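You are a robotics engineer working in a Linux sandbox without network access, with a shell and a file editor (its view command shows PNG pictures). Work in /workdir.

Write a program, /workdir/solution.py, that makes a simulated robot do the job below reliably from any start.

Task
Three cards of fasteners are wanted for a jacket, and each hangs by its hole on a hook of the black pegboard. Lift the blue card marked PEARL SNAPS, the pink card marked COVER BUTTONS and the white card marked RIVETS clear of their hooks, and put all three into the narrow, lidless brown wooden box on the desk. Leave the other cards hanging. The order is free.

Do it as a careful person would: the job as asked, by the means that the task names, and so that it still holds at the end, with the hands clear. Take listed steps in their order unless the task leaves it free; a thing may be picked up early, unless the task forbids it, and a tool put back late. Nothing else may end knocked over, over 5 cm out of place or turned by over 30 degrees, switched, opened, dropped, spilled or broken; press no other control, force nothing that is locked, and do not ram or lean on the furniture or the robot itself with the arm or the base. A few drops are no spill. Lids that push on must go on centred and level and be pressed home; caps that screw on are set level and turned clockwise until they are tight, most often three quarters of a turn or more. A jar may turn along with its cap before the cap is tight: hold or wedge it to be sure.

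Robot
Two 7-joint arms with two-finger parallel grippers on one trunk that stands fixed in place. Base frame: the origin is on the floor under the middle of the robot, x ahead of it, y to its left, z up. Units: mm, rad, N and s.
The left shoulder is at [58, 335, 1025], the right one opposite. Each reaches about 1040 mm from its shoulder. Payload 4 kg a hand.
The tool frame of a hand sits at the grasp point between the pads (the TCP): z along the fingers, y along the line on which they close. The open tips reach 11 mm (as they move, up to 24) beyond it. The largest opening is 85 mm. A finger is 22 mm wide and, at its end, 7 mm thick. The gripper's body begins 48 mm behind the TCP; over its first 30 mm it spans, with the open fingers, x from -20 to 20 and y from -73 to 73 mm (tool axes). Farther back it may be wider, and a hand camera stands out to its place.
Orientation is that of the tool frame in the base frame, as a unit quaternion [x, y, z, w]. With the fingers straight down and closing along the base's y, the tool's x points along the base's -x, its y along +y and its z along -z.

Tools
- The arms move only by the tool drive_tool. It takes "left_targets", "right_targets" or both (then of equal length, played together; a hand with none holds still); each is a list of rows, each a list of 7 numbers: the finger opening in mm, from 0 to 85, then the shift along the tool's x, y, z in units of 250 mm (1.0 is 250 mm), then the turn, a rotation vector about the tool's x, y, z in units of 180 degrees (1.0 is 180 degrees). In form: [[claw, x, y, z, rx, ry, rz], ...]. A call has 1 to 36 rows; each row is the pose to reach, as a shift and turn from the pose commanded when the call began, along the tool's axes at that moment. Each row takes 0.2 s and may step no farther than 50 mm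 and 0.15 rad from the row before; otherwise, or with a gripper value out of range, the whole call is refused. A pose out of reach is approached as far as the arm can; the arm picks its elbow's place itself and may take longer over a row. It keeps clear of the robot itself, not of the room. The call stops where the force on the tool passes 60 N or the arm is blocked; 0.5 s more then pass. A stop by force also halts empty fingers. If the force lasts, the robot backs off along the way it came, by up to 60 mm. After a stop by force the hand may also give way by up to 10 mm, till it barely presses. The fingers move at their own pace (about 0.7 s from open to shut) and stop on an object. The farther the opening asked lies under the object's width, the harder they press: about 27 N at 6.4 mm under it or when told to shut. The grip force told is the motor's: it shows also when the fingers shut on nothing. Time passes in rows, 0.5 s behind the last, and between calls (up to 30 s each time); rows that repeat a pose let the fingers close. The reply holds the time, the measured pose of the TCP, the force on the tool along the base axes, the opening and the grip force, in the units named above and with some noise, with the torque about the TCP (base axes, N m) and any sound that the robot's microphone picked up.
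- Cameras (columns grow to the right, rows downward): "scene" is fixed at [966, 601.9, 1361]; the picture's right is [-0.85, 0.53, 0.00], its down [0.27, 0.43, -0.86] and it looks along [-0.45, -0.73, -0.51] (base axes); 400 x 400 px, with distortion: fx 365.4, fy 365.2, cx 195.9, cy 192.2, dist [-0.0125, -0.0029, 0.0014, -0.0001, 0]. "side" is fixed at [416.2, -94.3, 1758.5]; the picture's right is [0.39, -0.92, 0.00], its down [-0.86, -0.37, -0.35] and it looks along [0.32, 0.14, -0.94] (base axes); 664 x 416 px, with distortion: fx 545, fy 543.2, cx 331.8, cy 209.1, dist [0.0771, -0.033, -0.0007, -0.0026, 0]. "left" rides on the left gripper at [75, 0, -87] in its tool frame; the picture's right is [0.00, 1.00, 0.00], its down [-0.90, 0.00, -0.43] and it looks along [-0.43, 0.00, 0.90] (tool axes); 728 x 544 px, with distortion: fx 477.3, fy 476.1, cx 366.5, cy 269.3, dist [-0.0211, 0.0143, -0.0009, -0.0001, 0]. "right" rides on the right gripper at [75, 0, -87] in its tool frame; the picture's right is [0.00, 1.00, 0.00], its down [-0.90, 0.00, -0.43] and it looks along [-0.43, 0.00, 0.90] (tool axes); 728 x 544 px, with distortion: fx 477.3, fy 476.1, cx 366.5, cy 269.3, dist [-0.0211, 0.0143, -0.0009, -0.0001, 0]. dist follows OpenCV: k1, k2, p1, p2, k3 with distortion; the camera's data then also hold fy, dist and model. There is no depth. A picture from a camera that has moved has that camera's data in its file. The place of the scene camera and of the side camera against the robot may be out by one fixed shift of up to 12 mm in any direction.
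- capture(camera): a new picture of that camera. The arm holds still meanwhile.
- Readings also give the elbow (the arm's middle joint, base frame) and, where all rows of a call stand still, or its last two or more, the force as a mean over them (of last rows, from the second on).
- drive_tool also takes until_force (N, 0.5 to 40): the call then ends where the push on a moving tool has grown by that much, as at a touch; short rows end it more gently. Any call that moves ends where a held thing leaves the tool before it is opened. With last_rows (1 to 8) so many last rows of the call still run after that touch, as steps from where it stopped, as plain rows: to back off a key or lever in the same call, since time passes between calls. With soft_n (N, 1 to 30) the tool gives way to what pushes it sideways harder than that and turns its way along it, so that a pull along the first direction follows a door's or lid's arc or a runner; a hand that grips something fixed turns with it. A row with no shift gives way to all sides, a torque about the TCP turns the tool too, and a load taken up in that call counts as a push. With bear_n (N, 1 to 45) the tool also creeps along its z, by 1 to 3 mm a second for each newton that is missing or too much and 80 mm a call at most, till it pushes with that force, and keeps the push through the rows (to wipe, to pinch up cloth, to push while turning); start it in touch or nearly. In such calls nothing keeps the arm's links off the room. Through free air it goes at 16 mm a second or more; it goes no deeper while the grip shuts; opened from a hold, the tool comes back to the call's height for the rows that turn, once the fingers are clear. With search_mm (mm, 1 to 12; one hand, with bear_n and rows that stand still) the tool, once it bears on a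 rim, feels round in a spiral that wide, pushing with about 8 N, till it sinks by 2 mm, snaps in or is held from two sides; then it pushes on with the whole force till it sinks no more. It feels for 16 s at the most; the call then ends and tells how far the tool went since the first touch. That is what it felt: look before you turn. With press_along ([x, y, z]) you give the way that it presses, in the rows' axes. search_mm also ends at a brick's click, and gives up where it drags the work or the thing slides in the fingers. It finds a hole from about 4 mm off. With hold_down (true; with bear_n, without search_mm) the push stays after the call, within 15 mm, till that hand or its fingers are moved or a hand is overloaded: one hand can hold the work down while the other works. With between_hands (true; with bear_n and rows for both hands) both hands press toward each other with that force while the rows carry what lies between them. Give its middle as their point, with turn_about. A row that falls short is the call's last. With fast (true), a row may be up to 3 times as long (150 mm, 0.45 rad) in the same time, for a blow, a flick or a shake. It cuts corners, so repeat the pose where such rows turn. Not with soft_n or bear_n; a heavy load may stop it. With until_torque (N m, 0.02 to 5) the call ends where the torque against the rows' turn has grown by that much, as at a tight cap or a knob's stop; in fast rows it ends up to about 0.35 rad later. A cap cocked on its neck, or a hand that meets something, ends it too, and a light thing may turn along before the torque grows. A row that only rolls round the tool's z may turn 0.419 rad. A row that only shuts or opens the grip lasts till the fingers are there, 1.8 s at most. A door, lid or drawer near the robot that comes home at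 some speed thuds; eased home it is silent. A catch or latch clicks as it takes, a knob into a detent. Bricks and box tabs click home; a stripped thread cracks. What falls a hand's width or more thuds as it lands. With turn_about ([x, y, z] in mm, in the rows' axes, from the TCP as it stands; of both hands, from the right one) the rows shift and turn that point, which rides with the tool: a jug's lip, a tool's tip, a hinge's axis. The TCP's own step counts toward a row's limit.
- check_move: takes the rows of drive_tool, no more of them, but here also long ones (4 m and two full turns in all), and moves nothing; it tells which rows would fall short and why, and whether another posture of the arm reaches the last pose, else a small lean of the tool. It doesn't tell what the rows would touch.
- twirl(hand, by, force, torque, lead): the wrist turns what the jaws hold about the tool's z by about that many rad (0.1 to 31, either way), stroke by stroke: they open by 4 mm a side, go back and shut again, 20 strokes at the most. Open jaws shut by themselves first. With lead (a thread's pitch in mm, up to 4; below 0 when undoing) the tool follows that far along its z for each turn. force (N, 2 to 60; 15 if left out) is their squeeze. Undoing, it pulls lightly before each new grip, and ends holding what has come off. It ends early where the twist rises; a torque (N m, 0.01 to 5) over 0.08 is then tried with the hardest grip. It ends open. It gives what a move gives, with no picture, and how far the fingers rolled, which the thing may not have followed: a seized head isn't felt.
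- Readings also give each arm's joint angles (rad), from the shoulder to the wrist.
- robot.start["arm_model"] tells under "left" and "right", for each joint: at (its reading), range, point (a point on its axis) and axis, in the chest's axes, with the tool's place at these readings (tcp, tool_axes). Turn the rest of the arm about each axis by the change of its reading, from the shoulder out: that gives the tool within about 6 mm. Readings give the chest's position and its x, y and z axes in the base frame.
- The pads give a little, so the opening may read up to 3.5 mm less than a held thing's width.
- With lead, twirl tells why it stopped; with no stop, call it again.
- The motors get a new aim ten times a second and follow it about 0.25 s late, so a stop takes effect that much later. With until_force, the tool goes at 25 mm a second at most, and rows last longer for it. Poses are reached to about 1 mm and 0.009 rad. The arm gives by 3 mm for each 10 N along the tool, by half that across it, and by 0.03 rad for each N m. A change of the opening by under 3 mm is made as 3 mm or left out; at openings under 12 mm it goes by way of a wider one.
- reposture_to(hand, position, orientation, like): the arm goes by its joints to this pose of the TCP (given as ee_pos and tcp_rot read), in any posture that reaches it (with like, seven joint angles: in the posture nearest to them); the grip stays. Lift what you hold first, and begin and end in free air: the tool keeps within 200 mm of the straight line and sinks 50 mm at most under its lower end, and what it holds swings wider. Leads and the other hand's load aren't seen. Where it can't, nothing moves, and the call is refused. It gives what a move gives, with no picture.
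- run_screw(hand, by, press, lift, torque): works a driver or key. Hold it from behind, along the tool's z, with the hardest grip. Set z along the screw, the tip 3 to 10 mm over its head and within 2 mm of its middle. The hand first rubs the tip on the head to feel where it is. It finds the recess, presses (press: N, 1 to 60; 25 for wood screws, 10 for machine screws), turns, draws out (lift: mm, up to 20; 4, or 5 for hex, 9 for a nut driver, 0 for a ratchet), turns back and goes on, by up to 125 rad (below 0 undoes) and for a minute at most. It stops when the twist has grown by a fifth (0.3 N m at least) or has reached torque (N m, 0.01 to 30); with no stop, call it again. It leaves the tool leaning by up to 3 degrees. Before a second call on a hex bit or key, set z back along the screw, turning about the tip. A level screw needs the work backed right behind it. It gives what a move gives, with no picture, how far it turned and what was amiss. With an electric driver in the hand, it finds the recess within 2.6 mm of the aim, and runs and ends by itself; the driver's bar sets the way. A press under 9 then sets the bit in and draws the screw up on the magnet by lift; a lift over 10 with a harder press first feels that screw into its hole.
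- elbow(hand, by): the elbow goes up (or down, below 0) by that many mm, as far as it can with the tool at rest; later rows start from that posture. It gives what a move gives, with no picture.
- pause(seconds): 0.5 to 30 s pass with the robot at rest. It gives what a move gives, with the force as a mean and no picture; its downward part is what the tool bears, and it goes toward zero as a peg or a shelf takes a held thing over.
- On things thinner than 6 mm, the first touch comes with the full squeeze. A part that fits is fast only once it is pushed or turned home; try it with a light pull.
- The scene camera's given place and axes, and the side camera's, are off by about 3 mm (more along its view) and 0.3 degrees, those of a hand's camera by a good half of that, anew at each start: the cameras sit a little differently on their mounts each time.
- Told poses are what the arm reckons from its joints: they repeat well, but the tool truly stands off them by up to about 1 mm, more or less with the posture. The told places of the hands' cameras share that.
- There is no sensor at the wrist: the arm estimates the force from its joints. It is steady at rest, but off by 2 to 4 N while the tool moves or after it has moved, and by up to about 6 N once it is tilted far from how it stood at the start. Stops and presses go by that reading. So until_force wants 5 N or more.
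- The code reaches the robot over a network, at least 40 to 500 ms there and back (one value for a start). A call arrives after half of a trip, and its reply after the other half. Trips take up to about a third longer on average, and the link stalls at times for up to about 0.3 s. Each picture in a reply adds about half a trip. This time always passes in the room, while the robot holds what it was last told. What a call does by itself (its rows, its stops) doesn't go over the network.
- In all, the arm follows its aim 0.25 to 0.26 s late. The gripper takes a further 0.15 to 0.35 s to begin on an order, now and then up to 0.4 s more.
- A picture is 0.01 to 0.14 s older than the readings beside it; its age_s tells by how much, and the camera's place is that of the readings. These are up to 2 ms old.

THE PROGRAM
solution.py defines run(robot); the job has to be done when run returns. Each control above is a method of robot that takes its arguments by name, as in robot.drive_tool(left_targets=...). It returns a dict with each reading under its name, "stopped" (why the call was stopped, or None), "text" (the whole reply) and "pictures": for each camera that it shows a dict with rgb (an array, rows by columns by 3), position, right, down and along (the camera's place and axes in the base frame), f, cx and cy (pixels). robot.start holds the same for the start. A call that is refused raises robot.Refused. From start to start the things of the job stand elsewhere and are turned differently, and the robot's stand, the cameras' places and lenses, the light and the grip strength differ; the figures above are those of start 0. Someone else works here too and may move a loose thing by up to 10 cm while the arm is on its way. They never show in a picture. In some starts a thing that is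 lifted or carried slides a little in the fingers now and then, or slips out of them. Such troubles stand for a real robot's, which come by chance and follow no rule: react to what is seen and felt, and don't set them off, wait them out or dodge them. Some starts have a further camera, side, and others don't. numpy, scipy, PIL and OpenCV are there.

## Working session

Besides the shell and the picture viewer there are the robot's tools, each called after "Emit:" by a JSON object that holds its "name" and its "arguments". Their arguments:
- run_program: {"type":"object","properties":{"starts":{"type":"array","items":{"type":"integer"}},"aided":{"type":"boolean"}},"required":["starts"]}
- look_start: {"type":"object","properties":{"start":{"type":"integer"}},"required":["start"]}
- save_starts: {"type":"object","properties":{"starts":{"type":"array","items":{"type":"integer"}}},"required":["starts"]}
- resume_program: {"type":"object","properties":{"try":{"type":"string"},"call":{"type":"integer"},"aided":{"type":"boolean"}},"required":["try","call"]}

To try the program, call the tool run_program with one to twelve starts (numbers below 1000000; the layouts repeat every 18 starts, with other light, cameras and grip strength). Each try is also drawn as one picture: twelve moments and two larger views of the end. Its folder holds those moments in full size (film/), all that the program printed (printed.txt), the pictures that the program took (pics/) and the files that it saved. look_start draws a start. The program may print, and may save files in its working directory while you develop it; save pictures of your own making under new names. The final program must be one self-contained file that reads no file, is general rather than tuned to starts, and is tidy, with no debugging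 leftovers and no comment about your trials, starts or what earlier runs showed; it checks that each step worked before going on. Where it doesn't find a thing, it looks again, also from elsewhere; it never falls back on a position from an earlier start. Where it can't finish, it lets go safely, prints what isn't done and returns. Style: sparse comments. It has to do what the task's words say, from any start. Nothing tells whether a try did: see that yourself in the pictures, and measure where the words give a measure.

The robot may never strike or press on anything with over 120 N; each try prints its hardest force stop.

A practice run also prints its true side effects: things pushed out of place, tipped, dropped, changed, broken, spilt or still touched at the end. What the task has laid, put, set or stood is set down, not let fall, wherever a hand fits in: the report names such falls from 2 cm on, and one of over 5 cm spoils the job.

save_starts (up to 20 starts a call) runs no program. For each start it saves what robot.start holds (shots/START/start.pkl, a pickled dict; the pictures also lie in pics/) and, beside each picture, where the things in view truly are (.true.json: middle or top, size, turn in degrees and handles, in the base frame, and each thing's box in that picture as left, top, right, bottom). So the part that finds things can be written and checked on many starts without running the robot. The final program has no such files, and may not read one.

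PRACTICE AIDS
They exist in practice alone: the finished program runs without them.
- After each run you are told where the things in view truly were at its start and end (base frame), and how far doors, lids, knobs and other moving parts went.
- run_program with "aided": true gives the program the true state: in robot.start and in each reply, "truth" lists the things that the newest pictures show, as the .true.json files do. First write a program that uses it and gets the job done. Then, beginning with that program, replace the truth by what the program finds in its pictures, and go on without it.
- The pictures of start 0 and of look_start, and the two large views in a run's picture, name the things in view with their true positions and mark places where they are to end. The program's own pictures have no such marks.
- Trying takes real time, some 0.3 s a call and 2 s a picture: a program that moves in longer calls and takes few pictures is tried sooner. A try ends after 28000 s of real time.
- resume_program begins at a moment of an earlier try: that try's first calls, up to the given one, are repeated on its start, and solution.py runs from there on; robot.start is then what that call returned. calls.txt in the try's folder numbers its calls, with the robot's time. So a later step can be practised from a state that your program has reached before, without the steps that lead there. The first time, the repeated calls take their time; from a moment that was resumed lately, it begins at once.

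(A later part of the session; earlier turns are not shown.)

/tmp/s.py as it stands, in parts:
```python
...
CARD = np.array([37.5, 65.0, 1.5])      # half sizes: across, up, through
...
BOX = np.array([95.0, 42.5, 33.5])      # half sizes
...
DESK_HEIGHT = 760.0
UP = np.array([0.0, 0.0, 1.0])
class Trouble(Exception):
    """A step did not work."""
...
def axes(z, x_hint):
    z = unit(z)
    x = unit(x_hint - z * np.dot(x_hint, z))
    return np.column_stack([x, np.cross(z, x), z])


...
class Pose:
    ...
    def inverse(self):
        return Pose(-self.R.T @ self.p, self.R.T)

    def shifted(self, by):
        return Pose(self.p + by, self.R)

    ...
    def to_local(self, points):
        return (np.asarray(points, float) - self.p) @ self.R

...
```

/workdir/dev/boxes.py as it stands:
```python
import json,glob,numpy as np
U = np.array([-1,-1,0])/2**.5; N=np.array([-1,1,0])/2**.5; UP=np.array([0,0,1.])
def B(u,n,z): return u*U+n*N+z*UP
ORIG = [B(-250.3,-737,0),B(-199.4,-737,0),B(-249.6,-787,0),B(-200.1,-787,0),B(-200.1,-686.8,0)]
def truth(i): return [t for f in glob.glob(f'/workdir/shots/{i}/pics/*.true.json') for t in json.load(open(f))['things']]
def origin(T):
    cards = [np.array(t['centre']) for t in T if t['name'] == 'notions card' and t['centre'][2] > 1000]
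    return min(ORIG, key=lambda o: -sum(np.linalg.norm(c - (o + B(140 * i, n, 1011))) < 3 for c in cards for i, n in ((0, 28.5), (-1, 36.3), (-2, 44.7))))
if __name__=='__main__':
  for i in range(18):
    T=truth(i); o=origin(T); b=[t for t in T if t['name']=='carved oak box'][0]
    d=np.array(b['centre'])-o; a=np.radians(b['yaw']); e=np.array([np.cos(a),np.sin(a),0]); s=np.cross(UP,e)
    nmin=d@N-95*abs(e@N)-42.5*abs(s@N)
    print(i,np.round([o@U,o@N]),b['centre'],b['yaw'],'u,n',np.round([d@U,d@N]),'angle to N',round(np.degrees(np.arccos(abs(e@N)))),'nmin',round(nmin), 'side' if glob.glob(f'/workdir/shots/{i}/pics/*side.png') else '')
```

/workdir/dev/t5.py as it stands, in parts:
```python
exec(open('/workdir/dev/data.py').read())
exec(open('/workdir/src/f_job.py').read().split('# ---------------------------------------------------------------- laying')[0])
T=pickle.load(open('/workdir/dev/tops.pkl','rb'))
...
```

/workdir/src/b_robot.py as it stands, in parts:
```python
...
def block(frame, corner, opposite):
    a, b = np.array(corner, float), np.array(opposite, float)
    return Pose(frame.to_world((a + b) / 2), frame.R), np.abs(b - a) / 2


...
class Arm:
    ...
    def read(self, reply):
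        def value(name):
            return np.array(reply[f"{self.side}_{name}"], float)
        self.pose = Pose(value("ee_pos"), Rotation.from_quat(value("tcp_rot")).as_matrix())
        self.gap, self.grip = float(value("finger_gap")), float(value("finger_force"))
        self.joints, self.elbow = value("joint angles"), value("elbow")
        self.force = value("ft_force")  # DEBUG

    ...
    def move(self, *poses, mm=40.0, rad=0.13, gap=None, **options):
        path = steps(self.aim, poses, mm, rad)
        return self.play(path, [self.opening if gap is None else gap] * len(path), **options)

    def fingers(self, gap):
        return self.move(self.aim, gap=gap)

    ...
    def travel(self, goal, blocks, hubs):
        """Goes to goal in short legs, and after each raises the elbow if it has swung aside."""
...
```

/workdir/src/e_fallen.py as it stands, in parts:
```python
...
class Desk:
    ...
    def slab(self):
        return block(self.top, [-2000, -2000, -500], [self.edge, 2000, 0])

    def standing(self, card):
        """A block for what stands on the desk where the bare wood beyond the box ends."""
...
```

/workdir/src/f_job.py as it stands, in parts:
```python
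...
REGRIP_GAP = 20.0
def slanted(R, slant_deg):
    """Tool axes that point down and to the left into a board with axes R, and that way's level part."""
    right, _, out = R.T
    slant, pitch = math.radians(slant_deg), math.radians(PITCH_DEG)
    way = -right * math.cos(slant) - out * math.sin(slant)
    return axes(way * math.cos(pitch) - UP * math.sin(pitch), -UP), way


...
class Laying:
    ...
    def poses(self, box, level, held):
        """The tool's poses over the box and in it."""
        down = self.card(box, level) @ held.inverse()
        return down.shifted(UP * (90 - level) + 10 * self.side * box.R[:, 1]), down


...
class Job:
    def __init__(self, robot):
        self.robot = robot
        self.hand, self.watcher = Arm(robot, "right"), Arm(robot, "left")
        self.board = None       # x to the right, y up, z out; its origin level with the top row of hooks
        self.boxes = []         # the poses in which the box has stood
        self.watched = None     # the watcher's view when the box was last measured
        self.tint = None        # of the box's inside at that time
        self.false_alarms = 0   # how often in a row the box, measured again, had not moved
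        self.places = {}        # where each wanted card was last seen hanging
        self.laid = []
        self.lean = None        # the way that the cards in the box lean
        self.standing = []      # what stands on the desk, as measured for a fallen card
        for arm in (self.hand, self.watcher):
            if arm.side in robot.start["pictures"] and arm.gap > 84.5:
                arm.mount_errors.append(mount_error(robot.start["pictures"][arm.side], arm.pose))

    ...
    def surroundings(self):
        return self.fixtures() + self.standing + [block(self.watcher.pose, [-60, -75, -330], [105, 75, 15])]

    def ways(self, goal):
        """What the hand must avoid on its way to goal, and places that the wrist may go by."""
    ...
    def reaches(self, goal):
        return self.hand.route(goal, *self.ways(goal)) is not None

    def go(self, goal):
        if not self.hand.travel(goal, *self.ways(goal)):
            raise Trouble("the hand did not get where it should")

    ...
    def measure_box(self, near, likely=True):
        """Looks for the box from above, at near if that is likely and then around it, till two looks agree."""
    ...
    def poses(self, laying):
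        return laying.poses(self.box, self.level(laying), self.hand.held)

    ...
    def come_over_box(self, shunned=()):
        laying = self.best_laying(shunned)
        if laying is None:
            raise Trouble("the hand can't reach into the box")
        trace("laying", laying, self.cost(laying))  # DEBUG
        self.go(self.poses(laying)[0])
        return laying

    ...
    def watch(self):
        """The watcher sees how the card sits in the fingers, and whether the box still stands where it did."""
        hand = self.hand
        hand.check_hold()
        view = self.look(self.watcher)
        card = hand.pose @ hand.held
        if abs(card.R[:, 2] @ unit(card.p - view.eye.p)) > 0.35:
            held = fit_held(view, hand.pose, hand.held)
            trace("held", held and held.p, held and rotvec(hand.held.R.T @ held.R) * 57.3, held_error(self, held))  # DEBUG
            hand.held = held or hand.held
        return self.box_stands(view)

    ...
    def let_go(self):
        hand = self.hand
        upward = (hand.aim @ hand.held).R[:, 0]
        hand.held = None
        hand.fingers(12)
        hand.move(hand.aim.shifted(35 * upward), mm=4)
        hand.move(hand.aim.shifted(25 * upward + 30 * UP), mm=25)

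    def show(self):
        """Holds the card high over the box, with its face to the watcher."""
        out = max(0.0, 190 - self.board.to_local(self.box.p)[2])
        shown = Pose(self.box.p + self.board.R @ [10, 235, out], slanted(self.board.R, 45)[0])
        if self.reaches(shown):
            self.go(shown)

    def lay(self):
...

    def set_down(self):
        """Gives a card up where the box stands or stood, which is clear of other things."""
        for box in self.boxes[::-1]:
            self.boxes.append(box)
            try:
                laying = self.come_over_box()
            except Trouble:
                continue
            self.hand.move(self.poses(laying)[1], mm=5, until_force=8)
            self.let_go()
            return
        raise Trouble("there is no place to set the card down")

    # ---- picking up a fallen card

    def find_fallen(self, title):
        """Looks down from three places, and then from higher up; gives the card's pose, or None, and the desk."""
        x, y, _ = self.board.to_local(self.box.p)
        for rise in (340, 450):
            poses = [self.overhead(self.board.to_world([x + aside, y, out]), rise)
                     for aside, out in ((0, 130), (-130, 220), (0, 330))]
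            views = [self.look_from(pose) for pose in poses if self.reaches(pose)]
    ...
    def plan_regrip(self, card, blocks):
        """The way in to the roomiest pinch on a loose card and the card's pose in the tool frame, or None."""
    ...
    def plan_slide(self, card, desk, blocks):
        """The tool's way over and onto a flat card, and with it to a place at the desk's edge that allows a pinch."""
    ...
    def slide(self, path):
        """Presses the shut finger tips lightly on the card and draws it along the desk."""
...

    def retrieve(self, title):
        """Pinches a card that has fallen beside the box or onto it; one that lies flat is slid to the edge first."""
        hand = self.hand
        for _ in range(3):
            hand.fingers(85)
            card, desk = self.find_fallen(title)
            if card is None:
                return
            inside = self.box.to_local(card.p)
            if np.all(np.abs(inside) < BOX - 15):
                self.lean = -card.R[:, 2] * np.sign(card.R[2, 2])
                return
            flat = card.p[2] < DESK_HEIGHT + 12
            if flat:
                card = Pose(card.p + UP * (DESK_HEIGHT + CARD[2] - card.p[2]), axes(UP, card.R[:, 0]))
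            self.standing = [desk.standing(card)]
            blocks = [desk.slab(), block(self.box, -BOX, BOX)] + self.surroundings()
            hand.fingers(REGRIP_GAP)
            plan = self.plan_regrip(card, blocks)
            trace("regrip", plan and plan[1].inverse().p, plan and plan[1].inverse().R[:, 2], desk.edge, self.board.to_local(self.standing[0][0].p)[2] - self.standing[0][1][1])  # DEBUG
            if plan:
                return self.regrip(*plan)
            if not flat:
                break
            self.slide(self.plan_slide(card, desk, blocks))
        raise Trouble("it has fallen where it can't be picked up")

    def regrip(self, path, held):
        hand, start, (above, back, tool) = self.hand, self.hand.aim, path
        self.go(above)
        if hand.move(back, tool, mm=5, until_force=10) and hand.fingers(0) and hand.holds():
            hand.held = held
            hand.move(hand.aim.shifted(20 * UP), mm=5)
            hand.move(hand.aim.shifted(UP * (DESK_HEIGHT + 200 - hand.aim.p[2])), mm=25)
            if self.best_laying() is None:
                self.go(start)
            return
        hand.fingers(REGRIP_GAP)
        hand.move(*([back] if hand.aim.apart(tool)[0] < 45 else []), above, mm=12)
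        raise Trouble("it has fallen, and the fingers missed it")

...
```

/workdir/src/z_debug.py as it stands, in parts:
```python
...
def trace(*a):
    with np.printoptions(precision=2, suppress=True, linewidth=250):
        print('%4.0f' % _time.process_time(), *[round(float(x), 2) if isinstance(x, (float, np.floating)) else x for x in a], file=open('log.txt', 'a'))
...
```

```bash
cd /workdir; python3 - <<'E'
import re
p='src/f_job.py'
s=open(p).read()

s=s.replace('''        self.standing = []      # what stands on the desk, as measured for a fallen card
''','''        self.standing = []      # what stands on the desk, as measured for a fallen card
        self.blocked = False    # whether a fallen card lies across the box
''')

old=s[s.index('    def set_down(self):'):s.index('    # ---- picking up a fallen card')]
new='''    def set_down(self):
        """Gives a card up where the box stands or stood, which is clear of other things."""
        hand = self.hand
        for box in self.boxes[::-1]:
            self.boxes.append(box)
            try:
                down = self.poses(self.come_over_box())[1]
            except Trouble:
                continue
            hand.move(down, mm=5, until_force=8)
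            return self.let_go()
        if self.show() and not hand.move(hand.aim.shifted(UP * (DESK_HEIGHT - hand.aim.p[2])), mm=5, until_force=8):
            return self.let_go()
        raise Trouble("there is no place to set the card down")

'''
s=s.replace(old,new)

s=s.replace('''        """Holds the card high over the box, with its face to the watcher."""
        out = max(0.0, 190 - self.board.to_local(self.box.p)[2])
        shown = Pose(self.box.p + self.board.R @ [10, 235, out], slanted(self.board.R, 45)[0])
        if self.reaches(shown):
            self.go(shown)
''','''        """Holds the card high over the box, with its face to the watcher; False if the arm can't."""
        out = max(0.0, 190 - self.board.to_local(self.box.p)[2])
        shown = Pose(self.box.p + self.board.R @ [10, 235, out], slanted(self.board.R, 45)[0])
        return self.hand.travel(shown, *self.ways(shown))
''')

old=s[s.index('    def retrieve(self, title):'):s.index('    def regrip(self, path, held):')]
new='''    def retrieve(self, title):
        """Pinches a card that has fallen beside the box or onto it; one that lies flat is slid to the edge first."""
        hand = self.hand
        hand.fingers(85)
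        for _ in range(3):
            card, desk = self.find_fallen(title)
            if card is None:
                return
            place = self.box.to_local(card.p)
            inside, flat = np.all(np.abs(place) < BOX - 15), card.p[2] < DESK_HEIGHT + 12
            self.blocked = not inside and not flat and np.all(np.abs(place[:2]) < BOX[:2])
            if inside:
                self.lean = -card.R[:, 2] * np.sign(card.R[2, 2])
                return
            if flat:
                card = Pose(card.p + UP * (DESK_HEIGHT + CARD[2] - card.p[2]), axes(UP, card.R[:, 0]))
            self.standing = [desk.standing(card)]
            blocks = [desk.slab(), block(self.box, -BOX, BOX)] + self.surroundings()
            hand.fingers(REGRIP_GAP)
            plan = self.plan_regrip(card, blocks)
            trace("regrip", plan and plan[1].inverse().p, plan and plan[1].inverse().R[:, 2], desk.edge, self.board.to_local(self.standing[0][0].p)[2] - self.standing[0][1][1])  # DEBUG
            if plan:
                return self.regrip(*plan)
            if not flat:
                break
            self.slide(self.plan_slide(card, desk, blocks))
            hand.fingers(85)
            self.measure_box(self.box)
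        raise Trouble("it has fallen where it can't be picked up")

'''
s=s.replace(old,new)
s=s.replace('''            hand.held = held
            hand.move(hand.aim.shifted(20 * UP), mm=5)''','''            hand.held, self.blocked = held, False
            hand.move(hand.aim.shifted(20 * UP), mm=5)''')
open(p,'w').write(s)
E
grep -n "def bring" -A45 src/f_job.py; cat dev/hack2.py; cat build.py
```

```text
539:    def bring(self, title):
540-        """Takes one card to the box, from its hook or from where it has fallen, till it is seen lying there."""
541-        hand, tint, hanging, self.standing = self.hand, self.tint, True, []
542-        for attempt in range(6):
543-            try:
544-                if hand.held is None and hanging and attempt < 4:
545-                    self.fetch(title)
546-                    hanging = False
547-                    self.show()
548-                elif hand.held is None:
549-                    self.retrieve(title)
550-                if hand.held is not None:
551-                    self.lay()
552-                hand.fingers(85)
553-                self.measure_box(self.box)
554-                trace("inside", title, tint, self.tint)  # DEBUG
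555-                if np.linalg.norm(self.tint - tint) > 0.1:
556-                    self.laid.append(title)
557-                    return
558-                trouble = "it is not seen in the box or on the desk"
559-            except (Trouble, self.robot.Refused) as error:
560-                trace("bring trouble", error)  # DEBUG
561-                trouble = error
562-                if not hand.holds():
563-                    hand.held = None
564-        print(f"{title}: {trouble}")
565-        if hand.held is not None:
566-            self.set_down()
567-
568-    def work(self):
569-        self.survey()
570-        for title in WANTED:
571-            self.bring(title)
572-
573-
574-def run(robot):
575-    job = Job(robot)
576-    try:
577-        job.work()
578-    except (Trouble, robot.Refused) as error:
579-        print(f"Stopped: {error}")
580-    missing = [title for title in WANTED if title not in job.laid]
581-    print(f"Not in the box: {', '.join(missing)}" if missing else "All three cards are in the box.")


# dev only: lets cards fall at a random point of the carry
_play0, _fetch0 = Arm.play, Job.fetch
_H = {'left': None, 'job': None, 'seen': set()}
def _fetch(self, title):
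    _fetch0(self, title)
    if title in _H['seen']: return
    _H['seen'].add(title)
    if 'rng' not in _H: _H['rng'] = np.random.default_rng(int(abs(self.box.p[0] * 1000)))
    _H['job'], _H['left'] = self, int(_H['rng'].integers(1, 24))
def _play(self, path, gaps, **options):
    job = _H['job']
    if self.held is not None and _H['left'] is not None:
        for i, pose in enumerate(path):
            if job.board.to_local((pose @ self.held).p)[0] < job.board.to_local(job.box.p)[0] + 45:
                _H['left'] -= 1
            if _H['left'] <= 0 or options:
                _H['left'] = None
                n = min(len(path), i + 3)
                _play0(self, path[:n], gaps[:i] + [12] * (n - i))
                trace('HACK drop at', job.board.to_local((self.aim @ self.held).p), 'box', job.board.to_local(job.box.p))
                _play0(self, [self.aim], [12]); _play0(self, [self.aim], [0])
                return False
    return _play0(self, path, gaps, **options)
Arm.play, Job.fetch = _play, _fetch
import sys,glob
parts=[open(f).read().strip('\n') for f in sorted(glob.glob('/workdir/src/[a-g]_*.py'))]
s='\n\n\n'.join(parts)+'\n'
if 'final' in sys.argv: s=''.join(l for l in s.splitlines(True) if '# DEBUG' not in l)
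else: s+=open('/workdir/src/z_debug.py').read()
open('/workdir/solution.py','w').write(s)
```

```bash
cd /workdir; python3 - <<'E'
p='src/f_job.py'
s=open(p).read()
s=s.replace('''        if hand.held is not None:
            self.set_down()

''','''        if hand.held is not None:
            self.set_down()
        if self.blocked:
            raise Trouble("a card lies across the box, so the others are left hanging")

''')
s=s.replace('''                    self.laid.append(title)
                    return
''','''                    self.laid.append(title)
                    return
''')
open(p,'w').write(s)
E
python3 build.py final; python3 dev/lint.py; python3 build.py; cd dev; sed -n 1,200p fake2.py | head -150
```

```text
unused var finger_outline _eye
1380 lines False False
# kinematic stand-in with perception stubs, to shake out logic and planning errors offline
import os, pickle, json, glob, sys, numpy as np, math, time, traceback
from scipy.spatial.transform import Rotation
sys.path.insert(0,'/workdir/dev')
from boxes import truth,origin,B,U,N
S={'__name__':'sol'}; exec(compile(open(os.environ.get('SOL','/workdir/solution.py')).read(),'/workdir/solution.py','exec'),S)
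Pose,UP,turn=S['Pose'],S['UP'],S['turn']
np.set_printoptions(precision=1,suppress=True,linewidth=200)
class Fake:
    class Refused(Exception): pass
    def __init__(s,i,box=None):
        s.start=pickle.load(open(f'/workdir/shots/{i}/start.pkl','rb'))
        s.st=dict(s.start); s.arms={k:S['Arm'](s,k) for k in ('left','right')}
        T=truth(i%18); s.board=Pose(origin(T),np.column_stack([U,UP,N]))
        b=[t for t in T if t['name']=='carved oak box'][0]; s.box=Pose(np.array(b['centre'])+[0,0,.5],turn(UP,b['yaw']))
        if box is not None: s.box=Pose(s.board.to_world([box[0],793.5,box[1]]),turn(UP,box[2]))
        s.cards={t:Pose(s.board.to_world([u,z,n]),s.board.R) for t,u,z,n in (('PEARL SNAPS',0,1011,28.5),('COVER BUTTONS',-140,1011,36.3),('RIVETS',-280,1011,44.7),('a',140,1011,45),('b',-420,1011,28),('c',140,852,30))}
        bl=S['block']; s.things={'sew':[bl(s.board,[-395,760,402],[-245,890,752])],'mach':[bl(s.board,[-800,760,440],[-410,1075,620])],
          'board':[bl(s.board,[-900,0,-100],[900,2000,0])],'tray':[bl(s.board,[-900,1108,0],[240,1285,83])],'nb':[bl(s.cards['a'],-S['CARD'],S['CARD'])]}
        s.least={}; s.pics=0; s.calls=0
    def drive_tool(s,left_targets=None,right_targets=None,**kw):
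        k='left' if left_targets else 'right'; rows=np.array(left_targets or right_targets); a=s.arms[k]
        assert len(rows)<=36; s.calls+=1
        last=prev=base=a.aim
        for r in rows:
            p=base@Pose(r[1:4]*250,Rotation.from_rotvec(r[4:]*math.pi).as_matrix())
            d,an=prev.apart(p); assert d<=50 and an<=.15,(d,an); prev=p
            for t in (.34,.67,1): a.joints=s.ik(k,a.joints,last.blend(p,t))
            last=p; q=a.joints; pts=s.fk(k,q)[2]; e,w=pts[3],pts[5]; a.pose,a.elbow=p,e
            if k=='right':
                s.least['j6']=min(s.least.get('j6',9),round(float(q[5]),2)); s.least['sw']=[round(f(x,a.swivel()),2) for f,x in zip((min,max),s.least.get('sw',(9,-9)))]
                s.least['lim']=min(s.least.get('lim',9),round(float(min((q-np.array(s.start['arm_model'][k]['range'])[:,0]).min(),(a.limits[:,1]-q).min())),2))
            balls=np.vstack([S['carried'](S['hand_balls'](r[0]),p),S['beads'](e,w,55,40)]); s.least['elb']=min(s.least.get('elb',999),round(S['clearance'](np.array([[*e,70]]),s.things['tray'])))
            for n,b in s.things.items(): s.least[n]=min(s.least.get(n,999),round(S['clearance'](balls,b)))
        a.aim=p; s.st['t']+=.2*len(rows)+.7; g=max(3,rows[-1][0])
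        s.st.update({k+'_ee_pos':p.p,k+'_tcp_rot':Rotation.from_matrix(p.R).as_quat(),k+'_joint angles':q,k+'_elbow':e,k+'_finger_gap':g,k+'_finger_force':25 if g==3 else 0})
        return dict(s.st)
    def fk(s,k,q):
        M=s.start['arm_model'][k]; R=np.eye(3); t=np.array(s.start['chest position'],float); ps=[];ax=[]
        P,A=np.array(M['point']),np.array(M['axis'])
        for p,a,r in zip(P,A,Rotation.from_rotvec(A*(q-M['at'])[:,None]).as_matrix()):
            ps.append(R@p+t); ax.append(R@a); t=t+R@(p-r@p); R=R@r
        return R@M['tcp']+t,R@np.array(M['tool_axes']).T,np.array(ps),np.array(ax)
    def jac(s,k,q,pose):
        a,B,ps,ax=s.fk(k,q)
        return np.vstack([np.cross(ax,a-ps).T/1000,ax.T]),np.r_[(pose.p-a)/1000,Rotation.from_matrix(pose.R@B.T).as_rotvec()]
    def ik(s,k,q,pose):
        for _ in range(2):
            J,e=s.jac(k,q,pose); q=q+J.T@np.linalg.solve(J@J.T+1e-5*np.eye(6),e)
        return q
    def elbow(s,hand,by):
        a=s.arms[hand]; s.calls+=1; s.st['t']+=1.5; s.least['elbows']=s.least.get('elbows',0)+1; a.pose=a.aim; z0=a.elbow[2]
        for _ in range(60):
            n=np.linalg.svd(s.jac(hand,a.joints,a.aim)[0])[2][-1]*.04
            q=max((s.ik(hand,a.joints+d,a.aim) for d in (n,-n)),key=lambda q:s.fk(hand,q)[2][3,2]); e=s.fk(hand,q)[2][3]
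            if e[2]<a.elbow[2]+.6 or e[2]>z0+by or np.any(np.abs(q)>a.limits[:,1]-.03): break
            a.joints,a.elbow=q,e
        s.st.update({hand+'_joint angles':a.joints,hand+'_elbow':a.elbow}); return dict(s.st)
    def capture(s,camera):
        s.pics+=1; e=s.arms[camera].aim@S['HAND_CAMERA']; pic=dict(s.start['pictures'][camera],position=e.p,right=e.R[:,0],down=e.R[:,1],along=e.R[:,2])
        return dict(s.st,pictures={camera:pic})
def stubs(f):
    S.update(mount_error=lambda *a:np.zeros(3),find_cards=lambda v:list(f.cards.values()),
      title_of=lambda v,c,l:next((t for t,p in f.cards.items() if p is c and len(t)>1),None),
      fit_hanging=lambda v,c,s:c,support=lambda *a:(1,20),board_behind=lambda v,c,R:Pose(c.p-N*f.board.to_local(c.p)[2],f.board.R),
      find_box=lambda *a:(f.box,np.float64(.8)),fit_box=lambda *a:f.box,box_score=lambda *a:.8,fit_held=lambda v,t,h:h)
    def colour(v,b): return np.array([len(f.cards),0.])
    S.update(tint_inside=colour,box_unmoved=lambda *a:True)
    if 'fetch0' not in S: S['fetch0']=S['Job'].fetch
    def fetch(s,title):
        S['fetch0'](s,title); f.cards.pop(title); f.last=S['WANTED'][title]
    S['Job'].fetch=fetch
def one(i,box=None,quiet=True):
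    out=[]
    S['trace']=(lambda *a: out.append(a)) if quiet else print
    S['print']=lambda *a,**k: k or out.append(('PRINT',*a))
    f=Fake(i,box); stubs(f); t=time.time()
    try: S['run'](f)
    except Exception: traceback.print_exc()
    print(i,box or '',round(f.st['t']),'s',f.pics,f.calls,'cpu',round(time.time()-t),*[f'{k}={v}' for k,v in f.least.items()],[(*a[1].__dict__.values(),round(a[2])) for a in out if a[0]=='laying'][:1],[str(a[1])[-24:] for a in out if a[0]=='PRINT' or 'trouble' in a[0]],flush=True)
if __name__=='__main__':
    for i in map(int,sys.argv[2:]): one(i,None,sys.argv[1]=='q')
```

```bash
cd /workdir; python3 - <<'E'
p='src/f_job.py'
s=open(p).read()
s=s.replace("if np.linalg.norm(self.tint - tint) > 0.1:","if np.linalg.norm(self.tint - tint) > 0.1 and not self.blocked:")
open(p,'w').write(s)
E
python3 build.py; nproc; cd dev; (timeout 560 python3 fake2.py q 0 1 2 3 4 5 > f1.txt 2>&1 & timeout 560 python3 fake2.py q 6 7 8 9 10 11 > f2.txt 2>&1 & timeout 560 python3 fake2.py q 12 13 14 15 16 17 > f3.txt 2>&1 & wait); cat f1.txt f2.txt f3.txt | cut -c1-230
```

```text
2
0  166 s 24 86 cpu 9 elb=171 sew=36 mach=87 board=8 tray=9 nb=7 j6=0.21 sw=[-0.2, 0.32] lim=0.26 elbows=5 [(-1, -1, 20, 0, 0, 35)] ['ee cards are in the box.']
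1  177 s 24 92 cpu 9 elb=153 sew=112 mach=90 board=8 tray=9 nb=7 j6=0.3 sw=[-0.08, 0.32] lim=0.15 elbows=8 [(-1, -1, 20, 0, 0, 34)] ['ee cards are in the box.']
2  151 s 24 80 cpu 9 elb=159 sew=95 mach=101 board=8 tray=9 nb=7 j6=0.11 sw=[-0.06, 0.37] lim=0.33 elbows=4 [(-1, 1, 20, 0, 0, 51)] ['ee cards are in the box.']
3  168 s 24 88 cpu 8 elb=173 sew=63 mach=100 board=8 tray=9 nb=7 j6=0.22 sw=[-0.11, 0.46] lim=0.05 elbows=8 [(-1, -1, 20, 0, 0, 35)] ['ee cards are in the box.']
4  174 s 24 90 cpu 9 elb=158 sew=100 mach=35 board=8 tray=9 nb=7 j6=0.28 sw=[-0.1, 0.38] lim=0.16 elbows=6 [(1, 1, 20, 0, 0, 41)] ['ee cards are in the box.']
5  167 s 24 86 cpu 6 elb=129 sew=101 mach=60 board=8 tray=9 nb=7 j6=0.29 sw=[-0.16, 0.36] lim=0.09 elbows=8 [(1, 1, 20, 0, 0, 36)] ['ee cards are in the box.']
6  175 s 24 93 cpu 9 elb=156 sew=100 mach=82 board=8 tray=9 nb=7 j6=0.27 sw=[-0.07, 0.32] lim=0.28 elbows=9 [(1, 1, 20, 0, 0, 35)] ['ee cards are in the box.']
7  184 s 24 95 cpu 9 elb=136 sew=117 mach=88 board=8 tray=9 nb=7 j6=0.37 sw=[-0.17, 0.31] lim=0.09 elbows=8 [(1, 1, 26, -7, 0, 58)] ['ee cards are in the box.']
8  169 s 24 88 cpu 8 elb=151 sew=25 mach=91 board=8 tray=9 nb=7 j6=0.3 sw=[-0.1, 0.32] lim=0.11 elbows=4 [(1, 1, 20, 0, 0, 35)] ['ee cards are in the box.']
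9  163 s 24 87 cpu 7 elb=180 sew=19 mach=74 board=8 tray=9 nb=7 j6=0.19 sw=[-0.02, 0.35] lim=0.21 elbows=6 [(1, -1, 20, 0, 0, 39)] ['ee cards are in the box.']
10  148 s 24 78 cpu 8 elb=138 sew=116 mach=83 board=8 tray=9 nb=7 j6=0.27 sw=[-0.11, 0.33] lim=0.16 elbows=2 [(-1, 1, 32, 7, 0, 102)] ['ee cards are in the box.']
11  171 s 24 90 cpu 7 elb=151 sew=102 mach=50 board=8 tray=9 nb=7 j6=0.3 sw=[-0.07, 0.35] lim=0.16 elbows=9 [(-1, -1, 20, 0, 0, 35)] ['ee cards are in the box.']
12  153 s 24 80 cpu 7 elb=153 sew=112 mach=91 board=8 tray=9 nb=7 j6=0.29 sw=[-0.14, 0.31] lim=0.16 elbows=5 [(1, -1, 20, 0, 0, 36)] ['ee cards are in the box.']
13  177 s 24 97 cpu 8 elb=153 sew=56 mach=99 board=8 tray=9 nb=7 j6=0.04 sw=[-0.34, 0.49] lim=0.33 elbows=18 [(-1, 1, 20, 0, 0, 33)] ['ee cards are in the box.']
14  179 s 24 93 cpu 7 elb=172 sew=64 mach=96 board=8 tray=9 nb=7 j6=0.22 sw=[-0.06, 0.31] lim=0.21 elbows=9 [(-1, -1, 20, 0, 0, 34)] ['ee cards are in the box.']
15  154 s 24 80 cpu 7 elb=155 sew=104 mach=68 board=8 tray=9 nb=7 j6=0.29 sw=[-0.11, 0.31] lim=0.16 elbows=5 [(1, -1, 20, 0, 0, 37)] ['ee cards are in the box.']
16  165 s 24 86 cpu 9 elb=164 sew=113 mach=67 board=8 tray=9 nb=7 j6=0.24 sw=[-0.01, 0.31] lim=0.27 elbows=7 [(-1, -1, 20, 0, 0, 36)] ['ee cards are in the box.']
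17  175 s 24 91 cpu 8 elb=136 sew=114 mach=81 board=8 tray=9 nb=7 j6=0.37 sw=[-0.15, 0.34] lim=0.09 elbows=7 [(1, 1, 20, 0, 0, 34)] ['ee cards are in the box.']
```

```bash
cd /workdir; python3 build.py final; python3 dev/lint.py; grep -c -i -E "debug|trace|truth" solution.py; mkdir -p dev/src_031; cp src/* dev/src_031/; cp solution.py dev/solution_031.py
```

```text
unused var finger_outline _eye
1380 lines False False
0
```

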